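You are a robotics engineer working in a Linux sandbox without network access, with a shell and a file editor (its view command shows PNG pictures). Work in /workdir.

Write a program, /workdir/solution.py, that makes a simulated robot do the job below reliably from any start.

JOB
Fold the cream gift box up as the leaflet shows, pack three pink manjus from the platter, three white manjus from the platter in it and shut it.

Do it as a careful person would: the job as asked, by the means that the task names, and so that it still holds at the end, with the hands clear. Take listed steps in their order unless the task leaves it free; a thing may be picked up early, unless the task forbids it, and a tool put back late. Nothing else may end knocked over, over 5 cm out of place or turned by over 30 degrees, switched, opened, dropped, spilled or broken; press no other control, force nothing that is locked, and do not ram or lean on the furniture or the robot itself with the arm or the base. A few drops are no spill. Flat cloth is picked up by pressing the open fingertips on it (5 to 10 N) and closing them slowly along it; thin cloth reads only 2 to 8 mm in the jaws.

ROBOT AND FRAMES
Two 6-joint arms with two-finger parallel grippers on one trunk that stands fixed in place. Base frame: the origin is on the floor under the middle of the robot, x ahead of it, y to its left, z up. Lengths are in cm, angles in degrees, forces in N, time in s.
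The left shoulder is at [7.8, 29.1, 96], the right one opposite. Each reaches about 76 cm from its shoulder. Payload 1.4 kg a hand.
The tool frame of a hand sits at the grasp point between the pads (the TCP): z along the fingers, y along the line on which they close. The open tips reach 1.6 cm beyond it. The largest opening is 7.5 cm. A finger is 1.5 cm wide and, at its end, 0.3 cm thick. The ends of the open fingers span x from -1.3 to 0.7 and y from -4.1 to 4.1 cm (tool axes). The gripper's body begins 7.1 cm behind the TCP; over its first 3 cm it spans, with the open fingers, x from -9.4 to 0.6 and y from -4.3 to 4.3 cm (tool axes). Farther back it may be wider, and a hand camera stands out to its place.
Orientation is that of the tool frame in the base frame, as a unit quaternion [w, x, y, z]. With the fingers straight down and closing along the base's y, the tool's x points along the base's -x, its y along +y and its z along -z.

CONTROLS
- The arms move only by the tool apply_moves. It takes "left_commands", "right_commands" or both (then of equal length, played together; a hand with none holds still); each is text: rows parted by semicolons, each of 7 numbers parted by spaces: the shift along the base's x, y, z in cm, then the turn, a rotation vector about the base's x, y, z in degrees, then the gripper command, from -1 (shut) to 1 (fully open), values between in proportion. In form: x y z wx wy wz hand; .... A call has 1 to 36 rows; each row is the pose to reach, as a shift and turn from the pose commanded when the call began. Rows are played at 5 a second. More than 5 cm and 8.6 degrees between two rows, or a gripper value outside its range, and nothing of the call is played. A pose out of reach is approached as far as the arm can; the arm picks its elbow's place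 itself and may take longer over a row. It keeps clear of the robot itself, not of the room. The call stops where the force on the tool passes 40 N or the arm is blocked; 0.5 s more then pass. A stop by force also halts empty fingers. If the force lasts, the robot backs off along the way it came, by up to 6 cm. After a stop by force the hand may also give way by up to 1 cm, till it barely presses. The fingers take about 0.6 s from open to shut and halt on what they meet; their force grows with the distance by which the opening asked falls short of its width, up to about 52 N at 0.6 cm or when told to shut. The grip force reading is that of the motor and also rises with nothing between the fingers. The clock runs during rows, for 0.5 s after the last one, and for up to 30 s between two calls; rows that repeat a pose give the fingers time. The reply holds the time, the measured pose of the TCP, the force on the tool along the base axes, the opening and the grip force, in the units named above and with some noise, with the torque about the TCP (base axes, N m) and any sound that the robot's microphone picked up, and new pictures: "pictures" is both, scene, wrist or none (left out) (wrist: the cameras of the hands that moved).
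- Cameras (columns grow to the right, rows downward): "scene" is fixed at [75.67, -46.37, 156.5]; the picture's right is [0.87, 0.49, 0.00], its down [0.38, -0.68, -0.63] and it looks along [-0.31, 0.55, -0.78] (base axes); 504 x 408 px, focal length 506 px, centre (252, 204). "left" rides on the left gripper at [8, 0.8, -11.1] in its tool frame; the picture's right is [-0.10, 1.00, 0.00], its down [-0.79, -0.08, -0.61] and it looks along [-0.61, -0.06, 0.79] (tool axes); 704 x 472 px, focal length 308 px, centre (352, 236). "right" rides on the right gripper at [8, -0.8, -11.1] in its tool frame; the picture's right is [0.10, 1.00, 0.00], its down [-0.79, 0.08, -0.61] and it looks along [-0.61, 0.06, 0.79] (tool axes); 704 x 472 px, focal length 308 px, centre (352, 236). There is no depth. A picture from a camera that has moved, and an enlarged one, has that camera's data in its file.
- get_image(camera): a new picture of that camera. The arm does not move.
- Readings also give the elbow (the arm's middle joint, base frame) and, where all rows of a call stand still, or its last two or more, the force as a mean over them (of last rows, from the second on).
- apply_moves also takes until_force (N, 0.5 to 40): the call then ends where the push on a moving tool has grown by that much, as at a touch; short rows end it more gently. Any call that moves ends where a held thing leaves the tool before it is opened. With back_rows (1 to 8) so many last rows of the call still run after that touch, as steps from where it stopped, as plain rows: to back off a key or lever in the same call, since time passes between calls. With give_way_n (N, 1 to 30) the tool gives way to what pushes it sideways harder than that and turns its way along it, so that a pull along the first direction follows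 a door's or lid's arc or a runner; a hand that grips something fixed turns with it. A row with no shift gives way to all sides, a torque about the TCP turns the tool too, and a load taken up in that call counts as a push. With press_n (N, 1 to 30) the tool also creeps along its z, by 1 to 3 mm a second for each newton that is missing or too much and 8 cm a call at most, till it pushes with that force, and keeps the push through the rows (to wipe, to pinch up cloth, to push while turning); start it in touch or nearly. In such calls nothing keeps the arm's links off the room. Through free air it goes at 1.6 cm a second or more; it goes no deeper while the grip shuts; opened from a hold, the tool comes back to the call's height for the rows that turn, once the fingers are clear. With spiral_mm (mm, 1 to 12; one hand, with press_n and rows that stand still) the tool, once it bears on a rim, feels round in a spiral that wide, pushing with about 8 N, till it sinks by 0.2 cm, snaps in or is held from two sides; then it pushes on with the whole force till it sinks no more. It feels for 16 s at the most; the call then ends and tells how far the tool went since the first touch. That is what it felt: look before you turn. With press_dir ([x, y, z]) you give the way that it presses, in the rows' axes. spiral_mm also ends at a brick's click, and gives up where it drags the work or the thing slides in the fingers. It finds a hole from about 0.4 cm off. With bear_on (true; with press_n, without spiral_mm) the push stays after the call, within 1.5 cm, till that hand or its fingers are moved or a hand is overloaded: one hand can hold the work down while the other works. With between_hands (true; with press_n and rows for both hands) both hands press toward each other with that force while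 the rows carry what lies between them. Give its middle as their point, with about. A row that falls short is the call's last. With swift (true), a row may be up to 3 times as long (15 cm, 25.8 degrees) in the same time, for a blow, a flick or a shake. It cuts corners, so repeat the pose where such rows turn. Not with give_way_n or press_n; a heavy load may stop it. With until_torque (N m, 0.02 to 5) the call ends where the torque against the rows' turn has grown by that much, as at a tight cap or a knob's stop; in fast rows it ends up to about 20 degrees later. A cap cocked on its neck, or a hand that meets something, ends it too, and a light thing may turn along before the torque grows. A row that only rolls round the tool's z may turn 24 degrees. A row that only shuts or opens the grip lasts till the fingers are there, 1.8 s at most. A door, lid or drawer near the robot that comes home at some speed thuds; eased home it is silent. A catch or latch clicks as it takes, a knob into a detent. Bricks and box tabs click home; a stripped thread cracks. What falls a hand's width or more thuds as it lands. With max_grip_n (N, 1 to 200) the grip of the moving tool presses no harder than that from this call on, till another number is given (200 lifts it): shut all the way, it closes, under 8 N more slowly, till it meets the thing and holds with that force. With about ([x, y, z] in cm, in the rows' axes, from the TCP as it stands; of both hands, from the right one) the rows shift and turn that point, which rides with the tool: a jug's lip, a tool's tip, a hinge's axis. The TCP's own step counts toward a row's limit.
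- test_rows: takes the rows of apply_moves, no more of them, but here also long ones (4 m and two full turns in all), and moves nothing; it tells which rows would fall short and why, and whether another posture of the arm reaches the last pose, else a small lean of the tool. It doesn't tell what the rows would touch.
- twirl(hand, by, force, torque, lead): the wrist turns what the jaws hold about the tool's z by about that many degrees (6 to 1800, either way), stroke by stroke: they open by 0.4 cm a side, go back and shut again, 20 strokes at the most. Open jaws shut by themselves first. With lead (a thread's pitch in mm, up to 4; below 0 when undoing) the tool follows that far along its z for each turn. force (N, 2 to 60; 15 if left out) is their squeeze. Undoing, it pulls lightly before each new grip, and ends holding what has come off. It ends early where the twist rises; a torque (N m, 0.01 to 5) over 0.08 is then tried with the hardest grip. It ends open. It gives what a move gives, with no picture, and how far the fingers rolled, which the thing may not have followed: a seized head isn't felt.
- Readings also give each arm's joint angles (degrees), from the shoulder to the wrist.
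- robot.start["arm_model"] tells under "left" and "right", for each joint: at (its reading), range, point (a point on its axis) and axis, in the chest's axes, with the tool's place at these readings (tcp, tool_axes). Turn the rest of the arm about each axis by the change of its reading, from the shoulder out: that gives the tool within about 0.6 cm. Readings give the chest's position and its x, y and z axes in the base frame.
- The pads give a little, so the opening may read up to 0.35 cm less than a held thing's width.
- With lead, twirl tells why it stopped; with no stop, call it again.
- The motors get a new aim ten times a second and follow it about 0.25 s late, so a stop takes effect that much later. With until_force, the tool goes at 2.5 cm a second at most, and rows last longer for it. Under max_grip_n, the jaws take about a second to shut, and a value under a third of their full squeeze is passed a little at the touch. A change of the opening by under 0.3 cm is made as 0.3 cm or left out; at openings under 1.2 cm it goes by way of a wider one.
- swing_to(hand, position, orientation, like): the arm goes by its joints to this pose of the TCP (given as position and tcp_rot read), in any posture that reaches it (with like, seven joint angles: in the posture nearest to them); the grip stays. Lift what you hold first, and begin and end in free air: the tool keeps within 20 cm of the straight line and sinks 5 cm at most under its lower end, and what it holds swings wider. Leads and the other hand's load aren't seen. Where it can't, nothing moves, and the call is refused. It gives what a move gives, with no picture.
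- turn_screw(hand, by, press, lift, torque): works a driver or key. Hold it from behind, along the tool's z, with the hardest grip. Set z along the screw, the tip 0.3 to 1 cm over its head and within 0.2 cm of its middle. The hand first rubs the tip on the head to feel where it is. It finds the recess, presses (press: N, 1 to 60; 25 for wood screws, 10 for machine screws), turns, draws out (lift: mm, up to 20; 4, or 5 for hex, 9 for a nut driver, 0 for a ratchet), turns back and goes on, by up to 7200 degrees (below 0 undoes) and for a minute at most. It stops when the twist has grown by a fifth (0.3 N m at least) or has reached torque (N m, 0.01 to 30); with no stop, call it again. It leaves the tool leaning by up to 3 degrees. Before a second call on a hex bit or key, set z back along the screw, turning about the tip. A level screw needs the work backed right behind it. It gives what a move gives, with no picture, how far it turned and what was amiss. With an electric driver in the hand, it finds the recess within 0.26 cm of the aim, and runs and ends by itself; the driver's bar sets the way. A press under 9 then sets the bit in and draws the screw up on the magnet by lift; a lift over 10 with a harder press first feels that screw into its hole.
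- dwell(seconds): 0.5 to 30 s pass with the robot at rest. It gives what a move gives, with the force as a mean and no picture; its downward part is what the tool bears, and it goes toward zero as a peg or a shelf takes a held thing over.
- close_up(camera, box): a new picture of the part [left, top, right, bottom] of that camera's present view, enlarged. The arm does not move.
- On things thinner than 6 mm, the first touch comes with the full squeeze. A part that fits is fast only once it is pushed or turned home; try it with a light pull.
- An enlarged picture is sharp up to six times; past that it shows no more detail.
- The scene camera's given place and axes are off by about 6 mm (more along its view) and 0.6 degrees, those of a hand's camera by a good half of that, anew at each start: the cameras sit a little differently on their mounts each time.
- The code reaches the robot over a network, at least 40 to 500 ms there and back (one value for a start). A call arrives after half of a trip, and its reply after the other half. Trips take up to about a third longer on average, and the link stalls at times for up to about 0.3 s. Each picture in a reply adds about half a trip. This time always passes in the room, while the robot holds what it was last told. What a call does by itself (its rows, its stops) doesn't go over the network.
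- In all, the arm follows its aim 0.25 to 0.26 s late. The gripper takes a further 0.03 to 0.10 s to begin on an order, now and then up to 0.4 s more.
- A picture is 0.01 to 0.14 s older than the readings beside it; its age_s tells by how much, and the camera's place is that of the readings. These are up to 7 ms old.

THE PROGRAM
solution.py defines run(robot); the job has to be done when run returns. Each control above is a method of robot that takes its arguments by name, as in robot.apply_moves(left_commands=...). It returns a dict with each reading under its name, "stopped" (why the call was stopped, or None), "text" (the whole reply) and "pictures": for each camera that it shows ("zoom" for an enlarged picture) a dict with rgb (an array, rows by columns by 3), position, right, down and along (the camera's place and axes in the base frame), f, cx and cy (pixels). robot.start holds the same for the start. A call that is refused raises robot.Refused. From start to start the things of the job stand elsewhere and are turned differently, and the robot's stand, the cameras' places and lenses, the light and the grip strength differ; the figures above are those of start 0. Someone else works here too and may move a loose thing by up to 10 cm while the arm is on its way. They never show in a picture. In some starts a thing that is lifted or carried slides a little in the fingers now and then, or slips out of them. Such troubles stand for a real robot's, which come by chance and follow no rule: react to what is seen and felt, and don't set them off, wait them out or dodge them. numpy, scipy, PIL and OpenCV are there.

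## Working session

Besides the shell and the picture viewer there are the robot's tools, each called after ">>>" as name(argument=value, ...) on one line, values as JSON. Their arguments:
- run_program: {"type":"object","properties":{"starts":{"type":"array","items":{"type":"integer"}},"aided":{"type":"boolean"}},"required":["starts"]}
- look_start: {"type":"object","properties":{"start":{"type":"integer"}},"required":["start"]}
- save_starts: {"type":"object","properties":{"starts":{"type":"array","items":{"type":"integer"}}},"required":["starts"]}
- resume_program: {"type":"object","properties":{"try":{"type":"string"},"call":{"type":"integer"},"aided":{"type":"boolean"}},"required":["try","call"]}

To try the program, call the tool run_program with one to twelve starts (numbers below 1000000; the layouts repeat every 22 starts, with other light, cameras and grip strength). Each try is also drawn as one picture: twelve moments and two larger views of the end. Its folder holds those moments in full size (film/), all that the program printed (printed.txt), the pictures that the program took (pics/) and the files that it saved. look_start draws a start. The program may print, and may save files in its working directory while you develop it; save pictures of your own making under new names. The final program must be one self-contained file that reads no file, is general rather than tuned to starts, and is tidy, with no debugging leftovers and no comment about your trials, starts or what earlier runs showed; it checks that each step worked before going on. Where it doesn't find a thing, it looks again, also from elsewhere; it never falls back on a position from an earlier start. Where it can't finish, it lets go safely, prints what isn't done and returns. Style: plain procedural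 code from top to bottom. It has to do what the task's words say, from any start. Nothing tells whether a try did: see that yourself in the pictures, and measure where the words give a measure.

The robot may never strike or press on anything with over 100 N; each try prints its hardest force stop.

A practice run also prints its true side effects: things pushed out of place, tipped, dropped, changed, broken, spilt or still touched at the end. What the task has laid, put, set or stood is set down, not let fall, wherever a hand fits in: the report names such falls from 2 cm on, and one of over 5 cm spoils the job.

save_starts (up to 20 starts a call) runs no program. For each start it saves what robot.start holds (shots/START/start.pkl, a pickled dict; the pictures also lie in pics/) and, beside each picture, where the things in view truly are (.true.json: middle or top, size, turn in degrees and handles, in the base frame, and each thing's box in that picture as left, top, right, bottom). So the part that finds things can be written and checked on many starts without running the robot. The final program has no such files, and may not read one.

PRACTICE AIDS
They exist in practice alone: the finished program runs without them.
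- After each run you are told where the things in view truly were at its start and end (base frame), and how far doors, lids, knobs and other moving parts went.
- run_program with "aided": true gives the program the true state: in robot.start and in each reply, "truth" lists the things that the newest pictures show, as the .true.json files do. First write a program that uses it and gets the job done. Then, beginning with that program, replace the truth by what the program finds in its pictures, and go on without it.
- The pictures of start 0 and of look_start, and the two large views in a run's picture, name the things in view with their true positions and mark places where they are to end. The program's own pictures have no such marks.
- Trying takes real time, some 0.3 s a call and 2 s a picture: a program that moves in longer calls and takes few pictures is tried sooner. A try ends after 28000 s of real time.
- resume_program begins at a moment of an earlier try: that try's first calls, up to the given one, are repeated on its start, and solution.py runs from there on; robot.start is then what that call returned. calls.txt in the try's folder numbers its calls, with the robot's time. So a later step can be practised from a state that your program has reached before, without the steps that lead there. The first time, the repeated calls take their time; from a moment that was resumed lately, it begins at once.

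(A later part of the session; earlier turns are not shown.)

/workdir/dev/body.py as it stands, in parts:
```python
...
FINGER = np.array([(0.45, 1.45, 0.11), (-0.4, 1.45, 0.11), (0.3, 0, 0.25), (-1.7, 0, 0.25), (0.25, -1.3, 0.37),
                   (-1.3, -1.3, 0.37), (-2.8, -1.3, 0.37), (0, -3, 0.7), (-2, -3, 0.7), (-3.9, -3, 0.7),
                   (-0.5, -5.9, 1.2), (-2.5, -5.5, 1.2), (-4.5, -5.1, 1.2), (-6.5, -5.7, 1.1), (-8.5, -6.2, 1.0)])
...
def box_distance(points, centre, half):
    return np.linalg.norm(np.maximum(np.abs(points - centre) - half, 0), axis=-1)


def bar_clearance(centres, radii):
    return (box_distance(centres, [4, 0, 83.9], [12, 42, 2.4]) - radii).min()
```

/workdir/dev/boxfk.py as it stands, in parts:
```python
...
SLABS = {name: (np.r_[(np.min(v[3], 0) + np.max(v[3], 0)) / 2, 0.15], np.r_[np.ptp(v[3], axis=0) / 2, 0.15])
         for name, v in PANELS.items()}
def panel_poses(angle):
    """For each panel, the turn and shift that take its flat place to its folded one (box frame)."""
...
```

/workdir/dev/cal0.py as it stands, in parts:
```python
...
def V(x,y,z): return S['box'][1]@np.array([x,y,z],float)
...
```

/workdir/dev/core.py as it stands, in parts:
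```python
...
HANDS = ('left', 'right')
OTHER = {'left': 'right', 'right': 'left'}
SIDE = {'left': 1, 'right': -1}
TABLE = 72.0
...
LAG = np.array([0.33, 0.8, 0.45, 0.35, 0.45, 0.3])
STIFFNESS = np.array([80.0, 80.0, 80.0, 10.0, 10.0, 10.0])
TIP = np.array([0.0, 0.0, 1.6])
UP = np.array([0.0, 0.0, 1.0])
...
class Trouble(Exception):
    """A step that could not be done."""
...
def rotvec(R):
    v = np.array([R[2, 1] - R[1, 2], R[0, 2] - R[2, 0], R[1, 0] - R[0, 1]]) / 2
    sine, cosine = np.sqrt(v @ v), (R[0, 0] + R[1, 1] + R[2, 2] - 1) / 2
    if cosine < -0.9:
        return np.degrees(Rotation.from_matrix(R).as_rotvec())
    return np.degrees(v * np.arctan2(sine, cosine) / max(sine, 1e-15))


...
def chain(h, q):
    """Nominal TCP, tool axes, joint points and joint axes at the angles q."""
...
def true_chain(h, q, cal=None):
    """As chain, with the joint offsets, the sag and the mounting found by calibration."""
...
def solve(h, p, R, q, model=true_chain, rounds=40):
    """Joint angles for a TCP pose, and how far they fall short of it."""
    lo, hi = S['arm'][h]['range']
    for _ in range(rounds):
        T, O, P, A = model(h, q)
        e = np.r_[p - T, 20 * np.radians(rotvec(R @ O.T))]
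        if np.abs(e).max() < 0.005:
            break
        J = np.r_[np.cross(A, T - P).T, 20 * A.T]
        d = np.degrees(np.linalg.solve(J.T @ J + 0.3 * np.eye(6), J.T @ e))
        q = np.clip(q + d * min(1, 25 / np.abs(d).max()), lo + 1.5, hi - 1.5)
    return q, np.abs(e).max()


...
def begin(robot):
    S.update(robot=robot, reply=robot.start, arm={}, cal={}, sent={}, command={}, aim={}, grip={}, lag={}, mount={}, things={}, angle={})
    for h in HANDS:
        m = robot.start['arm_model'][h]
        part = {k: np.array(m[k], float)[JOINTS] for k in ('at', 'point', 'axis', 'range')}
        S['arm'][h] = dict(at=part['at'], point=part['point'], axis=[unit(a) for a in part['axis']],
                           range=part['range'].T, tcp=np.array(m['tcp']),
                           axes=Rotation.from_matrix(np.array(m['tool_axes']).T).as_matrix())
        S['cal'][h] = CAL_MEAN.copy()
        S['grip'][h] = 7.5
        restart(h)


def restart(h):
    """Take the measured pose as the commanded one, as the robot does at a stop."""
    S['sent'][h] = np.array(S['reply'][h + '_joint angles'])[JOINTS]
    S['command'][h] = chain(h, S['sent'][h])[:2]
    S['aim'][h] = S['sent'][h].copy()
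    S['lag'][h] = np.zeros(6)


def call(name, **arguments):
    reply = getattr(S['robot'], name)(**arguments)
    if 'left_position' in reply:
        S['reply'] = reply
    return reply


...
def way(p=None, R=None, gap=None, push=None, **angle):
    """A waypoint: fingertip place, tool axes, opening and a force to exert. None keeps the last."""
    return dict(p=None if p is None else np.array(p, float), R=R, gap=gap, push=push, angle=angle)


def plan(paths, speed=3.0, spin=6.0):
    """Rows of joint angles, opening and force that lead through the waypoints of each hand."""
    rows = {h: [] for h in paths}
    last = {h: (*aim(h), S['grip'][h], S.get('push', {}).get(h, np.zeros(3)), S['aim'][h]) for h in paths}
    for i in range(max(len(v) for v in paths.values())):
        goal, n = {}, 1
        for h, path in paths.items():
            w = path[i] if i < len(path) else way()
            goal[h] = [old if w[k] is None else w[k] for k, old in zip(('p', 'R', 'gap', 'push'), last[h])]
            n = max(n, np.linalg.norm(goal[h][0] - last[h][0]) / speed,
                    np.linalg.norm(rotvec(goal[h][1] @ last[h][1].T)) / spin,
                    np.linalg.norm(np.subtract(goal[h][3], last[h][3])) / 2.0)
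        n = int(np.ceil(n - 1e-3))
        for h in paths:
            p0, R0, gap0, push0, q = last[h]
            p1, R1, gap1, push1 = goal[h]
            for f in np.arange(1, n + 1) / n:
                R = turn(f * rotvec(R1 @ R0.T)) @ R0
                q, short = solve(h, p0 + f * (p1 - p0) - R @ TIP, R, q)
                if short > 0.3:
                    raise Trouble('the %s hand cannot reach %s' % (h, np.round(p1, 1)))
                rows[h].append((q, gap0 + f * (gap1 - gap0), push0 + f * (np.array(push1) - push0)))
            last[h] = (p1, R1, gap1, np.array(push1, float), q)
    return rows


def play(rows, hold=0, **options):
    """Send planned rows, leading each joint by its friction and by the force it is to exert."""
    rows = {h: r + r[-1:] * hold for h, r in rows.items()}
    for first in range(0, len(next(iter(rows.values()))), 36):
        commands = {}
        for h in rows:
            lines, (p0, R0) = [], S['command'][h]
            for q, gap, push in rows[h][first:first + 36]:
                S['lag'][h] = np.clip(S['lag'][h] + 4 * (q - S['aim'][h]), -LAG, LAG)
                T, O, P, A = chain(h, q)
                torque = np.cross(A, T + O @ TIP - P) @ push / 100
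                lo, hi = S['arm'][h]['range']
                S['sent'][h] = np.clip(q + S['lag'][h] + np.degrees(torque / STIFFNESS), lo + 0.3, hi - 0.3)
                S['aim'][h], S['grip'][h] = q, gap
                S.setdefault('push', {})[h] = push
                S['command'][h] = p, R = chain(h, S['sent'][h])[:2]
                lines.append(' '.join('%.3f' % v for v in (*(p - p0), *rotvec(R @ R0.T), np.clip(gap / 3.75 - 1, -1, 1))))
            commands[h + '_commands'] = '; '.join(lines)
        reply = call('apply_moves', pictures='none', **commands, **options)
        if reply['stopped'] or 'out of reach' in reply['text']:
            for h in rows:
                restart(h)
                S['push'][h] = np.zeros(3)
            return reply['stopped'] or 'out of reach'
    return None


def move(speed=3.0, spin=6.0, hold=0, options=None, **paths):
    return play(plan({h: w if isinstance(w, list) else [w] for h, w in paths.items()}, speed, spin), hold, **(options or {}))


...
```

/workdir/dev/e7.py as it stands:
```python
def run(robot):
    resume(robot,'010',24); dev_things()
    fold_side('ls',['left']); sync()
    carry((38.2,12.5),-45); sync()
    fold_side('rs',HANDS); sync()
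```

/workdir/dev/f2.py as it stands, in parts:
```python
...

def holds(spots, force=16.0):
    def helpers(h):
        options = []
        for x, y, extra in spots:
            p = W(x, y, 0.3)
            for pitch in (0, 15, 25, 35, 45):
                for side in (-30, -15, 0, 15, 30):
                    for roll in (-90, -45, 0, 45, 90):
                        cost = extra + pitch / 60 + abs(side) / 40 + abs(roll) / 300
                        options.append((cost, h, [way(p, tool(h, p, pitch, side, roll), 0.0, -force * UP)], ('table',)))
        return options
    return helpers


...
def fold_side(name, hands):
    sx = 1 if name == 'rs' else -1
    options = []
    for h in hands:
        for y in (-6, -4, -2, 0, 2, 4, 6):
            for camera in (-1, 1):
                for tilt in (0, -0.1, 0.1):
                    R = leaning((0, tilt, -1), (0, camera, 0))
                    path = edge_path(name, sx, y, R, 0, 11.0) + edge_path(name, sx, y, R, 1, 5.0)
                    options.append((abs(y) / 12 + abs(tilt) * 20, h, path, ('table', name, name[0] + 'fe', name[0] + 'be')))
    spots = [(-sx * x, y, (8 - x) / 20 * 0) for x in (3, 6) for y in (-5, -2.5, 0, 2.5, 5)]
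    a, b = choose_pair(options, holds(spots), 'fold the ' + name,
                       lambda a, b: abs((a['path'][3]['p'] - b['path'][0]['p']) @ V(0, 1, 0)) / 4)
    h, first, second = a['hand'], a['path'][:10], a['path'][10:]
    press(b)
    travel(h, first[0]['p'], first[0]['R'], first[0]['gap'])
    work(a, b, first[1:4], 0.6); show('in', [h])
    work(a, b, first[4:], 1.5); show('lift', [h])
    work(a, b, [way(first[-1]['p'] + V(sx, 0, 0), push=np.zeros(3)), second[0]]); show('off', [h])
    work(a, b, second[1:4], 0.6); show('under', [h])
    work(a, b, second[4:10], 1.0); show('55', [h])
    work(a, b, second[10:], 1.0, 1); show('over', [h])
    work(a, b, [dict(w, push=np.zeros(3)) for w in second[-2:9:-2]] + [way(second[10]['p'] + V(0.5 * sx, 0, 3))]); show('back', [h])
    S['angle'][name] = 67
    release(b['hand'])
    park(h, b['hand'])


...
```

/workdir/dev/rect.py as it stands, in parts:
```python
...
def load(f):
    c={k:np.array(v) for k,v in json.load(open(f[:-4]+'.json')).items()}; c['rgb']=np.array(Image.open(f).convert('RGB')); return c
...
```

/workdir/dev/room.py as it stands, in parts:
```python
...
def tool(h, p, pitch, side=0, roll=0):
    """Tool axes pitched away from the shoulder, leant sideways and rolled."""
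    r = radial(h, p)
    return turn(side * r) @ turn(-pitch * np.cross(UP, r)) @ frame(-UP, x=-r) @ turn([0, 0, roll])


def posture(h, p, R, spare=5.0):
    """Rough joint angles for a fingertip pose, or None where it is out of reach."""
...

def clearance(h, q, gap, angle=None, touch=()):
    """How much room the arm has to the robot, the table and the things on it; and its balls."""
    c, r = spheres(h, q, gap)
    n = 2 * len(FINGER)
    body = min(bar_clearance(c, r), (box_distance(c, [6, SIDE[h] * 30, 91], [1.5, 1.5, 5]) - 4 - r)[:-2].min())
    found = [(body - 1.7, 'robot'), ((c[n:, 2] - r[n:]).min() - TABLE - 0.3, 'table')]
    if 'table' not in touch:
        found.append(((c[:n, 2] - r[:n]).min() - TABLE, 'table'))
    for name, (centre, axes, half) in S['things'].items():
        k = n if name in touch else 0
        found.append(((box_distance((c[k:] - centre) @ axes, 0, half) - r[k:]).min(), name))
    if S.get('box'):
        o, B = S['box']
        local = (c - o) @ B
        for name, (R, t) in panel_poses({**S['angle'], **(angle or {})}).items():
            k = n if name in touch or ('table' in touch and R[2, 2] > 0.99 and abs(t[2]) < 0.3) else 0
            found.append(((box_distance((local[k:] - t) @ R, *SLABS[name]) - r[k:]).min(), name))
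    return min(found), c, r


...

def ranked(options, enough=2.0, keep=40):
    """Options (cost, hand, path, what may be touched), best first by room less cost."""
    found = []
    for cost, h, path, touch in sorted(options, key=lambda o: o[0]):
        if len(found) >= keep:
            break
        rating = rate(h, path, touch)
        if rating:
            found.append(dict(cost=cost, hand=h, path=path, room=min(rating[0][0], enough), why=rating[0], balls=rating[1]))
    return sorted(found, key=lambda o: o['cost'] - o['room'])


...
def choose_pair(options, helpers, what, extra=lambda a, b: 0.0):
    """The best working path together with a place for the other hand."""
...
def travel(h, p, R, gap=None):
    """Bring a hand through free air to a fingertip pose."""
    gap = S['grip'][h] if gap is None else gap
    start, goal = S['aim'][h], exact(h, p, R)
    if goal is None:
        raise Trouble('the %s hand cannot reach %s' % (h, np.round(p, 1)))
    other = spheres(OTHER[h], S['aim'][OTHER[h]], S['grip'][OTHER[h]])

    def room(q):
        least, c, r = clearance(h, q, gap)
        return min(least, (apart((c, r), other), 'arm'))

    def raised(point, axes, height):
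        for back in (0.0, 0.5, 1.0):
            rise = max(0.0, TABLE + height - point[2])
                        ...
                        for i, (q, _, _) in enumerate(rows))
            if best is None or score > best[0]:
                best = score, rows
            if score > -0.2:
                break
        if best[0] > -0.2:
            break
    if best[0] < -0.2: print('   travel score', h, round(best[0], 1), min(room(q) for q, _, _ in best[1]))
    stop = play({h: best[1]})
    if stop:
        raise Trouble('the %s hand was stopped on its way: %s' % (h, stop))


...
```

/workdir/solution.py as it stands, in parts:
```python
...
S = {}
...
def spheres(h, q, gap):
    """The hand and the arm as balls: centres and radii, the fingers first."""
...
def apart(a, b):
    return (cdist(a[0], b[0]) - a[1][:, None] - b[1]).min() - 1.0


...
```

```bash
cd /workdir/dev; cat body.py devlib.py cal0.py vis0.py edge.py dry.py
```

```text
# ---------------------------------------------------------------- clearance
FINGER = np.array([(0.45, 1.45, 0.11), (-0.4, 1.45, 0.11), (0.3, 0, 0.25), (-1.7, 0, 0.25), (0.25, -1.3, 0.37),
                   (-1.3, -1.3, 0.37), (-2.8, -1.3, 0.37), (0, -3, 0.7), (-2, -3, 0.7), (-3.9, -3, 0.7),
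                   (-0.5, -5.9, 1.2), (-2.5, -5.5, 1.2), (-4.5, -5.1, 1.2), (-6.5, -5.7, 1.1), (-8.5, -6.2, 1.0)])
HOUSING = np.array([(x, y, -8.2, 1.3) for x in (-0.5, -3, -5.7, -8.3) for y in (-3.2, -1.1, 1.1, 3.2)]
                   + [(-4.4, 0, z, 3.0) for z in (-11, -14, -17, -20)] + [(-7.8, 0, -10.3, 1.4)]
                   + [(x, 0, -12.3, 0.8) for x in (0, 2, 4, 6)] + [(8.7, 0, -12.2, 1.9)])


def spheres(h, q, gap):
    """The hand and the arm as balls: centres and radii, the fingers first."""
    T, O, P, A = true_chain(h, q)
    x, z, r = FINGER.T
    local = np.r_[np.c_[x, gap / 2 + r, z], np.c_[x, -gap / 2 - r, z], HOUSING[:, :3]]
    outward = unit(np.cross(O[:, 2], np.cross(P[4] - P[5], O[:, 2])))
    links = [P[4] + 2 * outward, P[3]] + [P[3] + f * (P[2] - P[3]) for f in (0.25, 0.5, 0.75, 1)]
    return np.r_[T + local @ O.T, links], np.r_[r, r, HOUSING[:, 3], 3.8, 4.0, 4.5, 4.5, 5, 5]


def box_distance(points, centre, half):
    return np.linalg.norm(np.maximum(np.abs(points - centre) - half, 0), axis=-1)


def bar_clearance(centres, radii):
    return (box_distance(centres, [4, 0, 83.9], [12, 42, 2.4]) - radii).min()

# ======== dev helpers
import pickle, os
from PIL import Image
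np.set_printoptions(precision=2, suppress=True, linewidth=200)
D={'n':0,'T':{},'log':[]}
_call=call
def note(r):
    t=r.get('truth')
    if t:
        for x in t:
            k=x['name'].replace('cream gift box','').strip() or 'box'
            if 'now' in x: k=''.join(w[0] for w in k.split())
            D['T'][k]=dict(x,n=D['n'])
        D['manju']=[x for x in t if 'manju' in x['name']]
def call(name,**k):
    r=_call(name,**k); D['n']+=1; note(r)
    if name not in ('close_up','get_image'):
        for l in r['text'].split('\n'):
            if l and not l.startswith(('clock','left_','right_','chest','left joints allow','right joints allow','stops so far')): print('   #',D['n'],l[:260])
        D['log'].append(({h:S['sent'][h].copy() for h in HANDS},{a:b for a,b in r.items() if a not in('pictures','text','truth')}))
    try: pickle.dump(({a:b for a,b in S.items() if a not in('robot','reply')},{a:b for a,b in D.items() if a!='log'}),open('state_%d.pkl'%D['n'],'wb'))
    except Exception as e: print('pickle',e)
    return r
def resume(robot,run,n):
    import glob
    a,b=pickle.load(open(glob.glob('/workdir/runs/%s*/'%run)[0]+'state_%d.pkl'%n,'rb')); S.update(a); D.update(b); S['robot']=robot; S['reply']=robot.start; note(robot.start); S.setdefault('angle',{}); S.setdefault('things',{})
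def tbox():
    b=D['T']['box']; return np.array([b['centre'][0],b['centre'][1],72.0]),turn([0,0,b['yaw']])
def angles():
    return ' '.join(f"{k}={v['now']:.0f}" for k,v in D['T'].items() if 'now' in v and v['n']==D['n'])
def show(tag='',hands=HANDS):
    r=S['reply']; o,B=S.get('box') or tbox(); s=f"[{D['n']}] {tag}"
    for h in hands:
        p,R=pose(h); a,Ra=aim(h)
        s+=f" {h[0].upper()} {B.T@(p-o)} e{(B.T@(p-a)).round(2)} r{np.linalg.norm(rotvec(R@Ra.T)):.0f} F{(B.T@r[h+'_contact_force']).round(0)} g{r[h+'_finger_gap']:.2f}"
    b=D['T'].get('box')
    print(s.replace('  ',' ').replace('[ ','['),angles(),(f"box{(B.T@(np.array(b['centre'])-o)).round(1)} {b['yaw']:.0f} t{b['tilt']}" if b and b['n']==D['n'] else ''))
def debug(what,*os):
    B=S['box'][1]; o=S['box'][0]
    print(' >',what,*[f"{a['hand'][0]} c{a['cost']:.1f} {a['why'][1]}{a['why'][0]:.1f} p{(B.T@(a['path'][0]['p']-o)).round(0)} z{(B.T@a['path'][0]['R'][:,2]).round(1)} x{(B.T@a['path'][0]['R'][:,0]).round(1)}".replace('  ',' ') for a in os],f"apart {apart(os[0]['balls'],os[1]['balls']):.1f}" if len(os)>1 else '') if VERBOSE else 0
VERBOSE=True

def solve_any(h,p,R):
    return solve(h,p-R@TIP,R,S['arm'][h]['at'].copy(),rounds=80)
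def dev_calibrate():
    o,B=tbox(); S['box']=(o,B); top=o+[0,0,0.3]
    move(left=way([31,aim('left')[0][1]+4,93],tool('left',[31,20,0],15)),right=way(*parked('right')))
    for h in HANDS:
        V=[];M=[]
        for pitch,side,roll,dx,dy in ((10,0,0,0,0),(30,20,45,-4,0),(45,0,0,3,3),(30,-20,-45,0,-3),(20,10,-10,5,0)):
            tg=o+B@[dx,dy-(4 if h=='right' else 0),0]; R=tool(h,tg,pitch,side,roll); p=tg+[0,0,10]
            d=R@unit([-0.35,0,0.93]); cam=R@[8,0,-12.7]; p=tg+d*(10+cam[2])/d[2]-cam
            while solve_any(h,p+3*radial(h,p),R)[1]>0.1: p=p-radial(h,p)
            move(hold=1,**{h:way(p,R)}); pic=call('get_image',camera=h)['pictures'][h]
            Rc,tc=given(pic); T,O=chain(h,np.array(S['reply'][h+'_joint angles'])[JOINTS])[:2]; M.append(np.r_[rotvec(O.T@Rc),O.T@(tc-T)])
            Rc,tc,e,ok=fit(pic,B.T@Rc,B.T@(tc-top),ranges=(40,30,20,20,12,8,5,3,3))
            if (np.abs(e)<1).mean()>0.7: V.append((joints(h),pic,B@Rc,top+B@tc))
        m=np.mean(M,0); S['mount'][h]=(turn(m[:3]),m[3:]); f,tp=calibrate(h,V)
        print(h,len(V),f[31:].reshape(-1,6).std(0),f[27:31],S['cal'][h])
        move(**{h:way(*parked(h))})
    call('get_image',camera='scene')
def W(x,y,z): o,B=S['box']; return o+B@[x,y,z]
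def V(x,y,z): return S['box'][1]@np.array([x,y,z],float)
def zoom(p,w=50):
    c=S['scene']; u=project(c,*given(c),p); hh=w*408/504
    return call('close_up',camera='scene',box=[int(u[0]-w),int(u[1]-hh),int(u[0]+w),int(u[1]+hh)])
def cs(a): return np.cos(np.radians(a)),np.sin(np.radians(a))
def wzoom(h,w=70):
    pic=S['scene']; R,t=S['mount'][h]; u=project(dict(f=308.4,cx=352,cy=236),R,t,np.array([0.,0,1.6])); hh=w*472/704
    return call('close_up',camera=h,box=[int(u[0]-w),int(u[1]-hh),int(u[0]+w),int(u[1]+hh)])

# ---------------------------------------------------------------- seeing (first version)
def project(pic, R, t, P):
    d = (P - t) @ R
    z = np.maximum(d[..., 2:], 1)
    return pic['f'] * d[..., :2] / z + [pic['cx'], pic['cy']]

def given(pic):
    return Rotation.from_matrix(np.c_[pic['right'], pic['down'], pic['along']]).as_matrix(), np.array(pic['position'], float)

def fingertip_pixel(red, guess):
    x0, y0 = int(guess[0]) - 25, int(guess[1]) - 25
    g = cv2.GaussianBlur(red.astype(np.float32), (0, 0), 0.7)[y0:y0 + 60, x0:x0 + 50]
    lo, hi = np.percentile(g[45:], 15), np.median(g[:8])
    dark = np.clip((hi - g) / (hi - lo), 0, 1)
    _, labels = cv2.connectedComponents(cv2.morphologyEx((dark > 0.5).astype(np.uint8), cv2.MORPH_OPEN, np.ones((3, 3))))
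    ys, xs = np.nonzero(labels == np.bincount(labels[-1][labels[-1] > 0]).argmax())
    top = ys.min()
    column = xs[ys <= top + 2].mean()
    profile = map_coordinates(dark, [np.arange(top - 3, top + 3), np.full(6, column)], order=1)
    return np.array([x0 + column + 0.5, y0 + top + 3 - np.clip(profile / profile[-1], 0, 1).sum()])

FINGERTIPS = np.array([[0.58, -3.96, 1.58], [0.58, 3.96, 1.58]])

def calibrate(h, views):
    """views: (joint angles, picture, camera axes, camera place)"""
    pic = views[0][1]
    R, t = S['mount'][h]
    red = np.max([v[1]['rgb'][..., 0] for v in views], 0)
    seen = np.array([fingertip_pixel(red, u) for u in project(pic, R, t, FINGERTIPS)])
    def residuals(x):
        c = CAL_MEAN + x * CAL_SPREAD
        out = [x, (project(pic, turn(c[21:24]) @ R, t + c[24:27], FINGERTIPS) - seen).ravel() / 0.5]
        for q, _, Rc, tc in views:
            Rm, tm = camera_pose(h, q, c)
            lever = 22 * Rc[:, 2]
            out += [rotvec(Rm @ Rc.T) / 0.15, (tm + Rm @ Rc.T @ lever - tc - lever) / 0.05]
        return np.concatenate(out)
    fit = least_squares(residuals, (S['cal'][h] - CAL_MEAN) / CAL_SPREAD, loss='soft_l1', f_scale=2.5, max_nfev=15)
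    S['cal'][h] = CAL_MEAN + fit.x * CAL_SPREAD
    return fit.fun, seen - project(pic, R, t, FINGERTIPS)
import numpy as np,cv2
from scipy.spatial.transform import Rotation as Rot
from scipy.ndimage import map_coordinates
from model import *
def outline(step=0.5):
    polys=[np.array(v[3],float) for v in PANELS.values()]; P=[];N=[]
    def inside(p): return any(cv2.pointPolygonTest(q.astype(np.float32),(float(p[0]),float(p[1])),False)>=0 for q in polys)
    for k,q in enumerate(polys+[np.array(s) for s in SLOTS]):
        slot=k>=len(polys)
        area=np.sum(q[:,0]*np.roll(q[:,1],-1)-q[:,1]*np.roll(q[:,0],-1))
        for a,b in zip(q,np.roll(q,-1,0)):
            L=np.linalg.norm(b-a); t=(b-a)/L; n=np.array([t[1],-t[0]])*np.sign(area)*(-1 if slot else 1)
            m=int(L/step)
            for f in (np.arange(m)+0.5)/max(m,1):
                p=a+(b-a)*f
                if slot or not inside(p+0.1*n): P.append([*p,0]);N.append([*n,0])
    return np.array(P),np.array(N)
OP,ON=outline()
def camR(c): return np.c_[c['right'],c['down'],c['along']]
def project(c,Rc,tc,P):
    d=(P-tc)@Rc; z=np.maximum(d[:,2],1); return np.c_[c['cx']+c['f']*d[:,0]/z,c['cy']+c['f']*d[:,1]/z],d[:,2]
def fit(c,Rc,tc,P=OP,N=ON,ranges=(30,20,12,8,5,3,3),prior=None):
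    """Rc,tc: camera pose in the box frame"""
    B=cv2.GaussianBlur(c['rgb'][...,2].astype(np.float32),(0,0),0.8); H,W=B.shape
    dark=cv2.dilate(cv2.morphologyEx((c['rgb'].max(2)<95).astype(np.uint8),cv2.MORPH_OPEN,np.ones((9,9))),np.ones((7,7)))
    for r in ranges:
        u,z=project(c,Rc,tc,P); t=project(c,Rc,tc,P+0.1*np.cross([0,0,1],N))[0]-u
        n=np.c_[t[:,1],-t[:,0]]; n/=np.linalg.norm(n,axis=1)[:,None]+1e-9; n*=np.sign(((project(c,Rc,tc,P+0.1*N)[0]-u)*n).sum(1))[:,None]
        ok=(z>5)&(u[:,0]>2)&(u[:,0]<W-2)&(u[:,1]>2)&(u[:,1]<H-2)
        s=np.arange(-r-2,r+2.01,0.5); X=u[:,None]+s[None,:,None]*n[:,None]-0.5
        I=map_coordinates(B,[X[...,1],X[...,0]],order=1,mode='nearest'); D=map_coordinates(dark,[X[...,1],X[...,0]],order=0,mode='nearest')
        G=(I[:,:-4]-I[:,4:])*(D[:,2:-2]==0); s2=s[2:-2]
        k=np.argmax(np.minimum(G,25)*np.exp(-0.5*(s2/r)**2)+0.1*G,1).clip(1,len(s2)-2); i=np.arange(len(k))
        for _ in range(3): k=(k+(G[i,k+1]>G[i,k]).astype(int)-(G[i,k-1]>G[i,k])).clip(1,len(s2)-2)
        g=G[i,k]; den=G[i,k-1]+G[i,k+1]-2*g; off=s2[k]+0.5*np.clip(0.5*(G[i,k-1]-G[i,k+1])/np.where(den<0,den,-1),-1,1)
        ok&=g>6; tgt=u+off[:,None]*n
        for it in range(4):
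            def res(x): return ((project(c,Rot.from_rotvec(x[:3]).as_matrix()@Rc,tc+x[3:],P[ok])[0]-tgt[ok])*n[ok]).sum(1)
            e=res(np.zeros(6)); Jm=np.stack([(res(np.eye(6)[j]*1e-4)-e)/1e-4 for j in range(6)],1)
            w=1/(1+(e/max(0.6,r/4))**2)
            x=-np.linalg.solve(Jm.T@(w[:,None]*Jm)+np.diag([1,1,1,.01,.01,.01])*r*r*30,Jm.T@(w*e))
            Rc=Rot.from_rotvec(x[:3]).as_matrix()@Rc; tc=tc+x[3:]
    return Rc,tc,e,ok
"""dry run: python3 dry.py [start]  (solution.py with a perfect kinematic robot)"""
import sys,os,pickle,json,numpy as np,types
os.makedirs('/tmp/dry',exist_ok=True); os.chdir('/tmp/dry')
G={}; exec(compile(open('/workdir/solution.py').read(),'solution.py','exec'),G); S=G['S']
k=int(sys.argv[1]) if len(sys.argv)>1 else 0
st=pickle.load(open(f'/workdir/shots/{k}/start.pkl','rb'))
st['truth']=sum([json.load(open(f'/workdir/shots/{k}/pics/000_{c}.true.json'))['things'] for c in ('scene',)],[])
class Fake:
    start=st; Refused=RuntimeError
    def reply(s):
        r={a:b for a,b in st.items() if a not in('truth',)}; r['text']=''
        for h in G['HANDS']:
            q=S['aim'][h]; r[h+'_joint angles']=list(np.insert(q,2,0)); r[h+'_finger_gap']=S['grip'][h]
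        return r
    def __getattr__(s,n): return lambda **k: s.reply()
if '-v' not in sys.argv: G['show']=lambda *a,**k:None
G['DRY']=True
G['run'](Fake()); print('dry ok',G['D']['n'])
```

>>> resume_program(try="010_start0", call=24, aided=true)

```text
start 0: the program crashed; ended at 90 s after 14 calls; force stops 1, the hardest at 43 N; side effects: none; picture: runs/026_start0/film.png
truly, at the start (base frame, cm): cream gift box middle [40.8, 15.8, 72.1], turned -46.0 degrees; pink manju middle [63.1, 0.9, 74.2], turned -45.0 degrees; cream gift box inside top [40.9, 16.0, 72.3], turned -46.0 degrees; pink manju middle [57.6, -4.6, 74.2], turned -45.0 degrees; pink manju middle [52.1, -10.1, 74.2], turned -45.0 degrees; white manju middle [57.8, -15.8, 74.2], turned -45.0 degrees; white manju middle [63.3, -10.2, 74.2], turned -45.0 degrees; white manju middle [68.8, -4.7, 74.2], turned -45.0 degrees; cream gift box left front ear middle [24.6, 17.9, 72.1], turned to -0.0 degrees (shut 90.0, open 0.0); cream gift box front wall middle [33.4, 8.8, 72.1], turned to -0.0 degrees (shut 90.0, open 0.0); cream gift box wall top middle [31.3, 6.8, 72.1], turned to -0.0 degrees (shut 90.0, open 0.0); cream gift box left side middle [32.0, 25.0, 72.1], turned to 0.0 degrees (shut 90.0, open 0.0); cream gift box inner wall middle [29.3, 4.8, 72.1], turned to -0.0 degrees (shut 90.0, open 0.0); cream gift box right front ear middle [42.2, -0.4, 72.1], turned to -0.0 degrees (shut 90.0, open 0.0); cream gift box left back ear middle [39.3, 32.1, 72.1], turned to 0.0 degrees (shut 90.0, open 0.0); cream gift box back wall middle [48.2, 22.9, 72.1], turned to -0.0 degrees (shut 90.0, open 0.0)
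truly, at the end (base frame, cm): cream gift box middle [40.6, 15.7, 72.1], turned -47.0 degrees; pink manju middle [63.1, 0.9, 74.2], turned -45.0 degrees; cream gift box inside top [40.7, 15.8, 72.3], turned -47.0 degrees; pink manju middle [57.6, -4.6, 74.2], turned -45.0 degrees; pink manju middle [52.1, -10.1, 74.2], turned -45.0 degrees; white manju middle [57.8, -15.8, 74.2], turned -45.0 degrees; white manju middle [63.3, -10.2, 74.2], turned -45.0 degrees; white manju middle [68.8, -4.7, 74.2], turned -45.0 degrees; cream gift box left back ear middle [39.2, 31.9, 72.2], turned to 0.0 degrees (shut 90.0, open 0.0); cream gift box left lid wing middle [47.2, 38.1, 72.2], turned to 0.0 degrees (shut 90.0, open 0.0); cream gift box left side middle [31.8, 24.9, 72.2], turned to 0.1 degrees (shut 90.0, open 0.0); cream gift box left front ear middle [24.4, 17.9, 72.2], turned to 0.0 degrees (shut 90.0, open 0.0); cream gift box back wall middle [48.0, 22.7, 72.1], turned to 0.0 degrees (shut 90.0, open 0.0); cream gift box lid middle [55.0, 29.4, 72.1], turned to 0.0 degrees (shut 90.0, open 0.0); cream gift box right front ear middle [41.8, -0.6, 72.2], turned to 0.0 degrees (shut 90.0, open 0.0); cream gift box lid flap middle [61.7, 35.8, 72.1], turned to 0.0 degrees (shut 90.0, open 0.0)
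truly, parts that move: cream gift box left front ear turns from 90 (shut) to 0 (open) degrees: -0 at the start, -0 to -0 on the way, 0 at the end; cream gift box front wall turns from 90 (shut) to 0 (open) degrees: -0 at the start, -0 to -0 on the way, 0 at the end; cream gift box wall top turns from 90 (shut) to 0 (open) degrees: -0 at the start, -0 to -0 on the way, -0 at the end; cream gift box left side turns from 90 (shut) to 0 (open) degrees: 0 at the start, 0 to 14.7 on the way, 0.1 at the end; cream gift box inner wall turns from 90 (shut) to 0 (open) degrees: -0 at the start, -0 to -0 on the way, -0 at the end; cream gift box right front ear turns from 90 (shut) to 0 (open) degrees: -0 at the start, -0 to -0 on the way, 0 at the end; cream gift box left back ear turns from 90 (shut) to 0 (open) degrees: 0 at the start, 0 to 0 on the way, 0 at the end; cream gift box back wall turns from 90 (shut) to 0 (open) degrees: -0 at the start, -0 to -0 on the way, 0 at the end
 > fold the ls l c0.0 robot5.4 p[-13.  0.  3.] z[ 0.1 -0. -1. ] x[-0. -1. 0.] r c0.6 base6.3 p[6. 0. 0.] z[-0.  0.4 -0.9] x[-0.7 -0.7 -0.3] apart 2.7
[28] in L [-11.63 -0.02  0.21] e[0.33 -0.02 -0.01] r1 F[-13. -2.  1.] g6.60 lfe=0 fw=0 ls=-0 rfe=0 lbe=0 bw=0 rs=0 rbe=0 box[0.  0.  0.1] -46 t0
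   # 29 left hand out of reach, approached as far as the arm can: row 6 (row 6: the arm would meet the other arm; short by 0.4 cm and 3.0 degrees)
[29] lift L [-11.37 -0.02  0.78] e[0. 0. 0.] r0 F[-13. -2. -0.] g6.60 lfe=0 fw=0 ls=15 rfe=0 lbe=0 bw=0 rs=0 rbe=0 box[0.  0.  0.1] -46 t0
   # 30 right hand out of reach, approached as far as the arm can: row 1 (row 1: the arm would meet the other arm; short by 1.2 cm and 2.0 degrees)
[30] off L [-11.42  0.04  0.83] e[0. 0. 0.] r0 F[-9. 1. -2.] g6.60 lfe=0 fw=0 ls=15 rfe=0 lbe=0 bw=0 rs=0 rbe=0 box[0.  0.  0.1] -46 t0
   # 31 stopped in row 9 (right hand): the force on the tool passed its limit at 43 N (the readings are from after the stop); the commanded pose is now the measured one
[31] under L [-12.84 -0.26  0.43] e[0. 0. 0.] r0 F[0. -1. 0.] g6.49 lfe=0 fw=0 wt=-0 ls=0 rfe=0 lbe=0 bw=-0 rs=0 box[-0.1  0.1  0.1] -46 t0
[32] 55 L [-6.22 1.49 4.73] e[3.77 1.49 1.01] r8 F[-1. -1. 1.] g6.49 fw=0 wt=-0 ls=0 rfe=0 lbe=0 bw=0 rs=0 rbe=0 box[-0.1  0.1  0.1] -46 t0
[33] over L [-1.18 1.29 3.64] e[3.59 1.29 0.18] r7 F[-1. -1. 0.] g6.49 fw=0 wt=-0 ls=0 rfe=0 lbe=0 bw=0 rs=0 rbe=0 box[-0.1  0.1  0.1] -46 t0
[34] back L [-8.86 0.32 7.15] e[1.01 0.32 0.2 ] r2 F[1. 1. -1.] g6.49 fw=0 wt=-0 ls=0 rfe=0 lbe=0 bw=0 rs=0 rbe=0 box[-0.1  0.1  0.1] -46 t0
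   sync [40.6 15.7] -47.0 {}
Traceback (most recent call last):
  File "solution.py", line 813, in run
    carry((38.2,12.5),-45); sync()
    ~~~~~^^^^^^^^^^^^^^^^^
  File "solution.py", line 777, in carry
    raise Trouble('no room to move the box')
<run_path>.Trouble: no room to move the box
```

View /workdir/runs/026_start0/film.png

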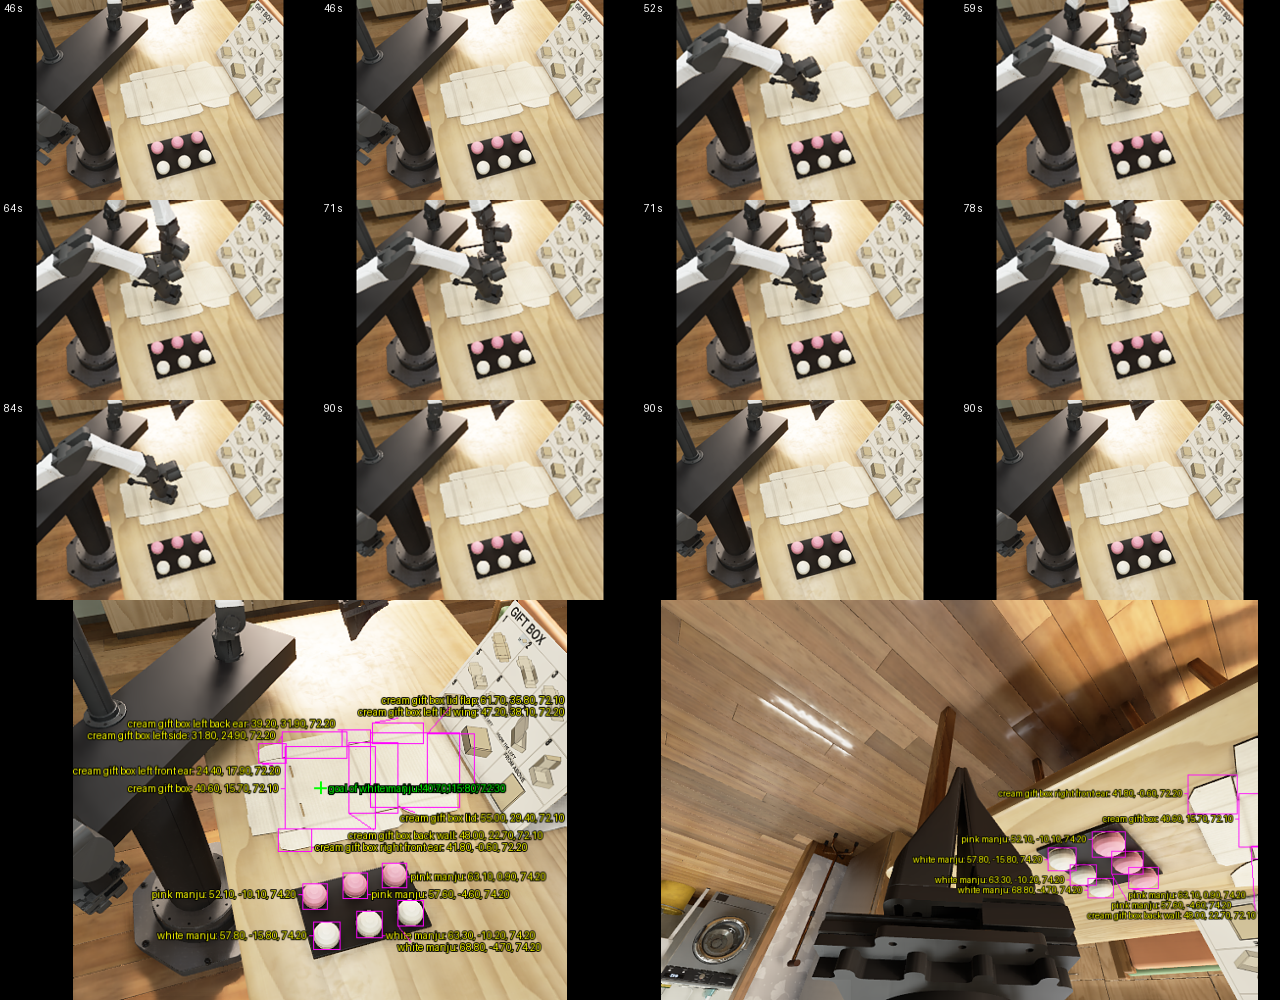

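```bash
cd /workdir; ls runs/026_start0 runs/026_start0/film; cat runs/026_start0/calls.txt | tail -16 | cut -c1-200
```

```text
runs/026_start0:
calls.txt
film
film.png
pics
printed.txt
solution.py
state_25.pkl
state_26.pkl
state_27.pkl
state_28.pkl
state_29.pkl
state_30.pkl
state_31.pkl
state_32.pkl
state_33.pkl
state_34.pkl
state_35.pkl
state_36.pkl
state_37.pkl
state_38.pkl

runs/026_start0/film:
00_46s.png
01_46s.png
02_52s.png
03_59s.png
04_64s.png
05_71s.png
06_71s.png
07_78s.png
08_84s.png
09_90s.png
10_90s.png
11_90s.png
23 45.7 s apply_moves
24 46.0 s get_image
25 52.2 s apply_moves
26 55.4 s apply_moves
27 58.8 s apply_moves
28 62.1 s apply_moves
29 64.1 s apply_moves
30 65.1 s apply_moves
31 67.7 s apply_moves
32 71.3 s apply_moves
33 74.1 s apply_moves
34 77.5 s apply_moves
35 80.5 s apply_moves
36 83.8 s apply_moves
37 89.7 s apply_moves
38 89.9 s get_image
```

```bash
cd /workdir/dev; cat > an7.py <<'E'
import sys,pickle,numpy as np
G={}; exec(compile(open('/workdir/solution.py').read(),'s','exec'),G); S=G['S']; globals().update({k:v for k,v in G.items() if not k.startswith('__')})
a,b=pickle.load(open('/workdir/runs/026_start0/state_29.pkl','rb')); S.update(a)
print(S['sent'],S['aim'])
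def nominal(h,q,gap):
    keep=S['cal'][h]; S['cal'][h]=np.zeros(27); o=spheres(h,q,gap); S['cal'][h]=keep; return o
A=nominal('left',S['sent']['left'],6.5); B=nominal('right',S['sent']['right'],0)
print('cmd apart',apart(A,B), 'true-model',apart(spheres('left',S['aim']['left'],6.5),spheres('right',S['aim']['right'],0)))
d=cdist(A[0],B[0])-A[1][:,None]-B[1]; i,j=np.unravel_index(d.argmin(),d.shape); print(i,j,len(A[0]),A[0][i],B[0][j])
E
python3 an7.py
```

```text
{'left': array([ 13.15,  31.3 , 115.72,  20.3 ,  91.76,  56.78]), 'right': array([47.57, 72.49, 64.53, 35.69, 83.75, 43.69])} {'left': array([ 11.59,  33.24, 119.03,  34.49,  98.47,  53.53]), 'right': array([43.95, 65.4 , 61.19, 29.01, 89.89, 43.04])}
cmd apart -0.9185733103075062 true-model 5.499254673461466
25 56 62 [43.38 15.75 83.76] [43.18 10.68 83.52]
```

```bash
cd /workdir/dev; python3 - <<'E'
import re
s=open('core.py').read()
a=s.index('def play('); b=s.index('def move(')
s=s[:a]+'''def led(h, q, push):
    """The joint angles to ask for so that the soft joints exert a force at q."""
    T, O, P, A = chain(h, q)
    lo, hi = S['arm'][h]['range']
    return np.clip(q + np.degrees(np.cross(A, T + O @ TIP - P) @ push / 100 / STIFFNESS), lo + 1.1, hi - 1.1)


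def play(rows, hold=0, **options):
    """Send planned rows, leading each joint by its friction and by the force it is to exert."""
    rows = {h: r + r[-1:] * hold for h, r in rows.items()}
    for first in range(0, len(next(iter(rows.values()))), 36):
        commands, states = {}, {}
        for h in rows:
            lines, (p0, R0), states[h] = [], S['command'][h], []
            for q, gap, push in rows[h][first:first + 36]:
                S['lag'][h] = np.clip(S['lag'][h] + 4 * (q - S['aim'][h]), -LAG, LAG)
                S['sent'][h], S['aim'][h], S['grip'][h], S['push'][h] = led(h, q, push) + S['lag'][h], q, gap, push
                S['command'][h] = p, R = chain(h, S['sent'][h])[:2]
                states[h].append({k: S[k][h] for k in ('sent', 'aim', 'grip', 'push', 'command')})
                lines.append(' '.join('%.3f' % v for v in (*(p - p0), *rotvec(R @ R0.T), np.clip(gap / 3.75 - 1, -1, 1))))
            commands[h + '_commands'] = '; '.join(lines)
        reply = call('apply_moves', pictures='none', **commands, **options)
        short = re.search(r'out of reach[^:]*: rows? (\\d+)', reply['text'])
        for h in rows:
            if reply['stopped']:
                restart(h)
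            elif short:
                for k, value in states[h][int(short.group(1)) - 1].items():
                    S[k][h] = value
        if reply['stopped'] or short:
            raise Trouble('the move ended early: %s' % (reply['stopped'] or 'out of reach'))


'''+s[b:]
s=s.replace("import numpy as np\n","import re\n\nimport numpy as np\n",1)
s=s.replace("S['lag'][h] = np.zeros(6)\n","S['lag'][h], S['push'][h] = np.zeros(6), np.zeros(3)\n")
s=s.replace("grip={}, lag={},","grip={}, lag={}, push={},")
s=s.replace("S.get('push', {}).get(h, np.zeros(3))","S['push'][h]")
s=s.replace("    return play(plan(","    play(plan(")
open('core.py','w').write(s)
s=open('body.py').read()
s=s.replace("def spheres(h, q, gap):","def spheres(h, q, gap, model=true_chain):").replace("T, O, P, A = true_chain(h, q)","T, O, P, A = model(h, q)")
open('body.py','w').write(s)
s=open('room.py').read()
a=s.index('def clearance('); b=s.index('def ranked(')
s=s[:a]+'''def clearance(h, q, gap, angle=None, touch=(), push=None):
    """How much room the arm has to the robot, the table and the things on it; and its balls, true and as asked."""
    c, r = spheres(h, q, gap)
    asked = spheres(h, q if push is None else led(h, q, push), gap, chain)[0]
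    n = 2 * len(FINGER)
    body = min(bar_clearance(asked, r) - 1.2, bar_clearance(c, r) - 0.5,
               (box_distance(asked, [6, SIDE[h] * 30, 91], [1.5, 1.5, 5]) - 5.2 - r)[:-2].min())
    found = [(body, 'robot'), ((c[n:, 2] - r[n:]).min() - TABLE - 0.3, 'table')]
    if 'table' not in touch:
        found.append(((c[:n, 2] - r[:n]).min() - TABLE, 'table'))
    for name, (centre, axes, half) in S['things'].items():
        k = n if name in touch else 0
        found.append(((box_distance((c[k:] - centre) @ axes, 0, half) - r[k:]).min(), name))
    if S.get('box'):
        o, B = S['box']
        local = (c - o) @ B
        for name, (R, t) in panel_poses({**S['angle'], **(angle or {})}).items():
            k = n if name in touch or ('table' in touch and R[2, 2] > 0.99 and abs(t[2]) < 0.3) else 0
            found.append(((box_distance((local[k:] - t) @ R, *SLABS[name]) - r[k:]).min(), name))
    return min(found), (c, asked, r)


def apart(a, b):
    return min((cdist(a[i], b[i]) - a[2][:, None] - b[2]).min() for i in (0, 1)) - 1.0


def rate(h, path, touch, samples=7):
    """The least room along a path, and the balls that the arm fills on it."""
    least, balls = (99.0, ''), []
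    for i in np.unique(np.linspace(0, len(path) - 1, samples).round().astype(int))[::-1]:
        w = path[i]
        q = posture(h, w['p'], w['R'])
        if q is None:
            return None
        room, filled = clearance(h, q, w['gap'] or 0, w['angle'], touch, w['push'])
        least = min(least, room)
        balls.append(filled)
        if least[0] < -0.5:
            return None
    return least, tuple(np.concatenate(b) for b in zip(*balls))


'''+s[b:]
s=s.replace("other = spheres(OTHER[h], S['aim'][OTHER[h]], S['grip'][OTHER[h]])","other = clearance(OTHER[h], S['aim'][OTHER[h]], S['grip'][OTHER[h]], push=S['push'][OTHER[h]])[1]")
s=s.replace("""        least, c, r = clearance(h, q, gap)
        return min(least, (apart((c, r), other), 'arm'))""","""        least, balls = clearance(h, q, gap)
        return min(least, (apart(balls, other), 'arm'))""")
s=s.replace("""    stop = play({h: best[1]})
    if stop:
        raise Trouble('the %s hand was stopped on its way: %s' % (h, stop))
""","""    play({h: best[1]})
""")
open('room.py','w').write(s)
s=open('f2.py').read()
s=s.replace("def holds(spots, force=16.0):","def holds(spots, force=16.0, counter=(0, 0, 0)):")
s=s.replace("options.append((cost, h, [way(p, tool(h, p, pitch, side, roll), 0.0, -force * UP)], ('table',)))","R = tool(h, p, pitch, side, roll)\n                        options.append((cost, h, [way(p, R, 0.0, -force * UP), way(p, R, 0.0, counter - force * UP)], ('table',)))")
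s=s.replace("choose_pair(options, holds(spots), 'fold the ' + name,","choose_pair(options, holds(spots, 16, V(7.7 * sx, 0, 0)), 'fold the ' + name,")
open('f2.py','w').write(s)
s=open('devlib.py').read()
s=s.replace("S.setdefault('things',{})","S.setdefault('things',{}); S.setdefault('push',{h:np.zeros(3) for h in HANDS})")
open('devlib.py','w').write(s)
E
cd ..; ./mk.sh f2.py e7.py; cd dev; time python3 dry.py 0
```

```text
 > fold the ls l c0.0 robot6.3 p[-13.  0.  3.] z[ 0.1 -0. -1. ] x[-0. -1. 0.] r c0.7 base5.1 p[6. 0. 0.] z[-0.  0.6 -0.8] x[-0.7 -0.6 -0.4] apart 2.7
 > carry l c0.3 table2.3 p[-12.  0.  7.] z[ 0.3 -0. -1. ] x[-0. -1. 0.] 
 > fold the rs r c0.5 platter4.4 p[13. -6. 3.] z[-0.1 0. -1. ] x[-0. -1. -0.] l c0.7 robot1.3 p[-6. -2. 0.] z[ 0.4 0.1 -0.9] x[-0.3 1. -0. ] apart 1.2
dry ok 55
real	0m5.553s
user	0m5.191s
sys	0m0.560s
```

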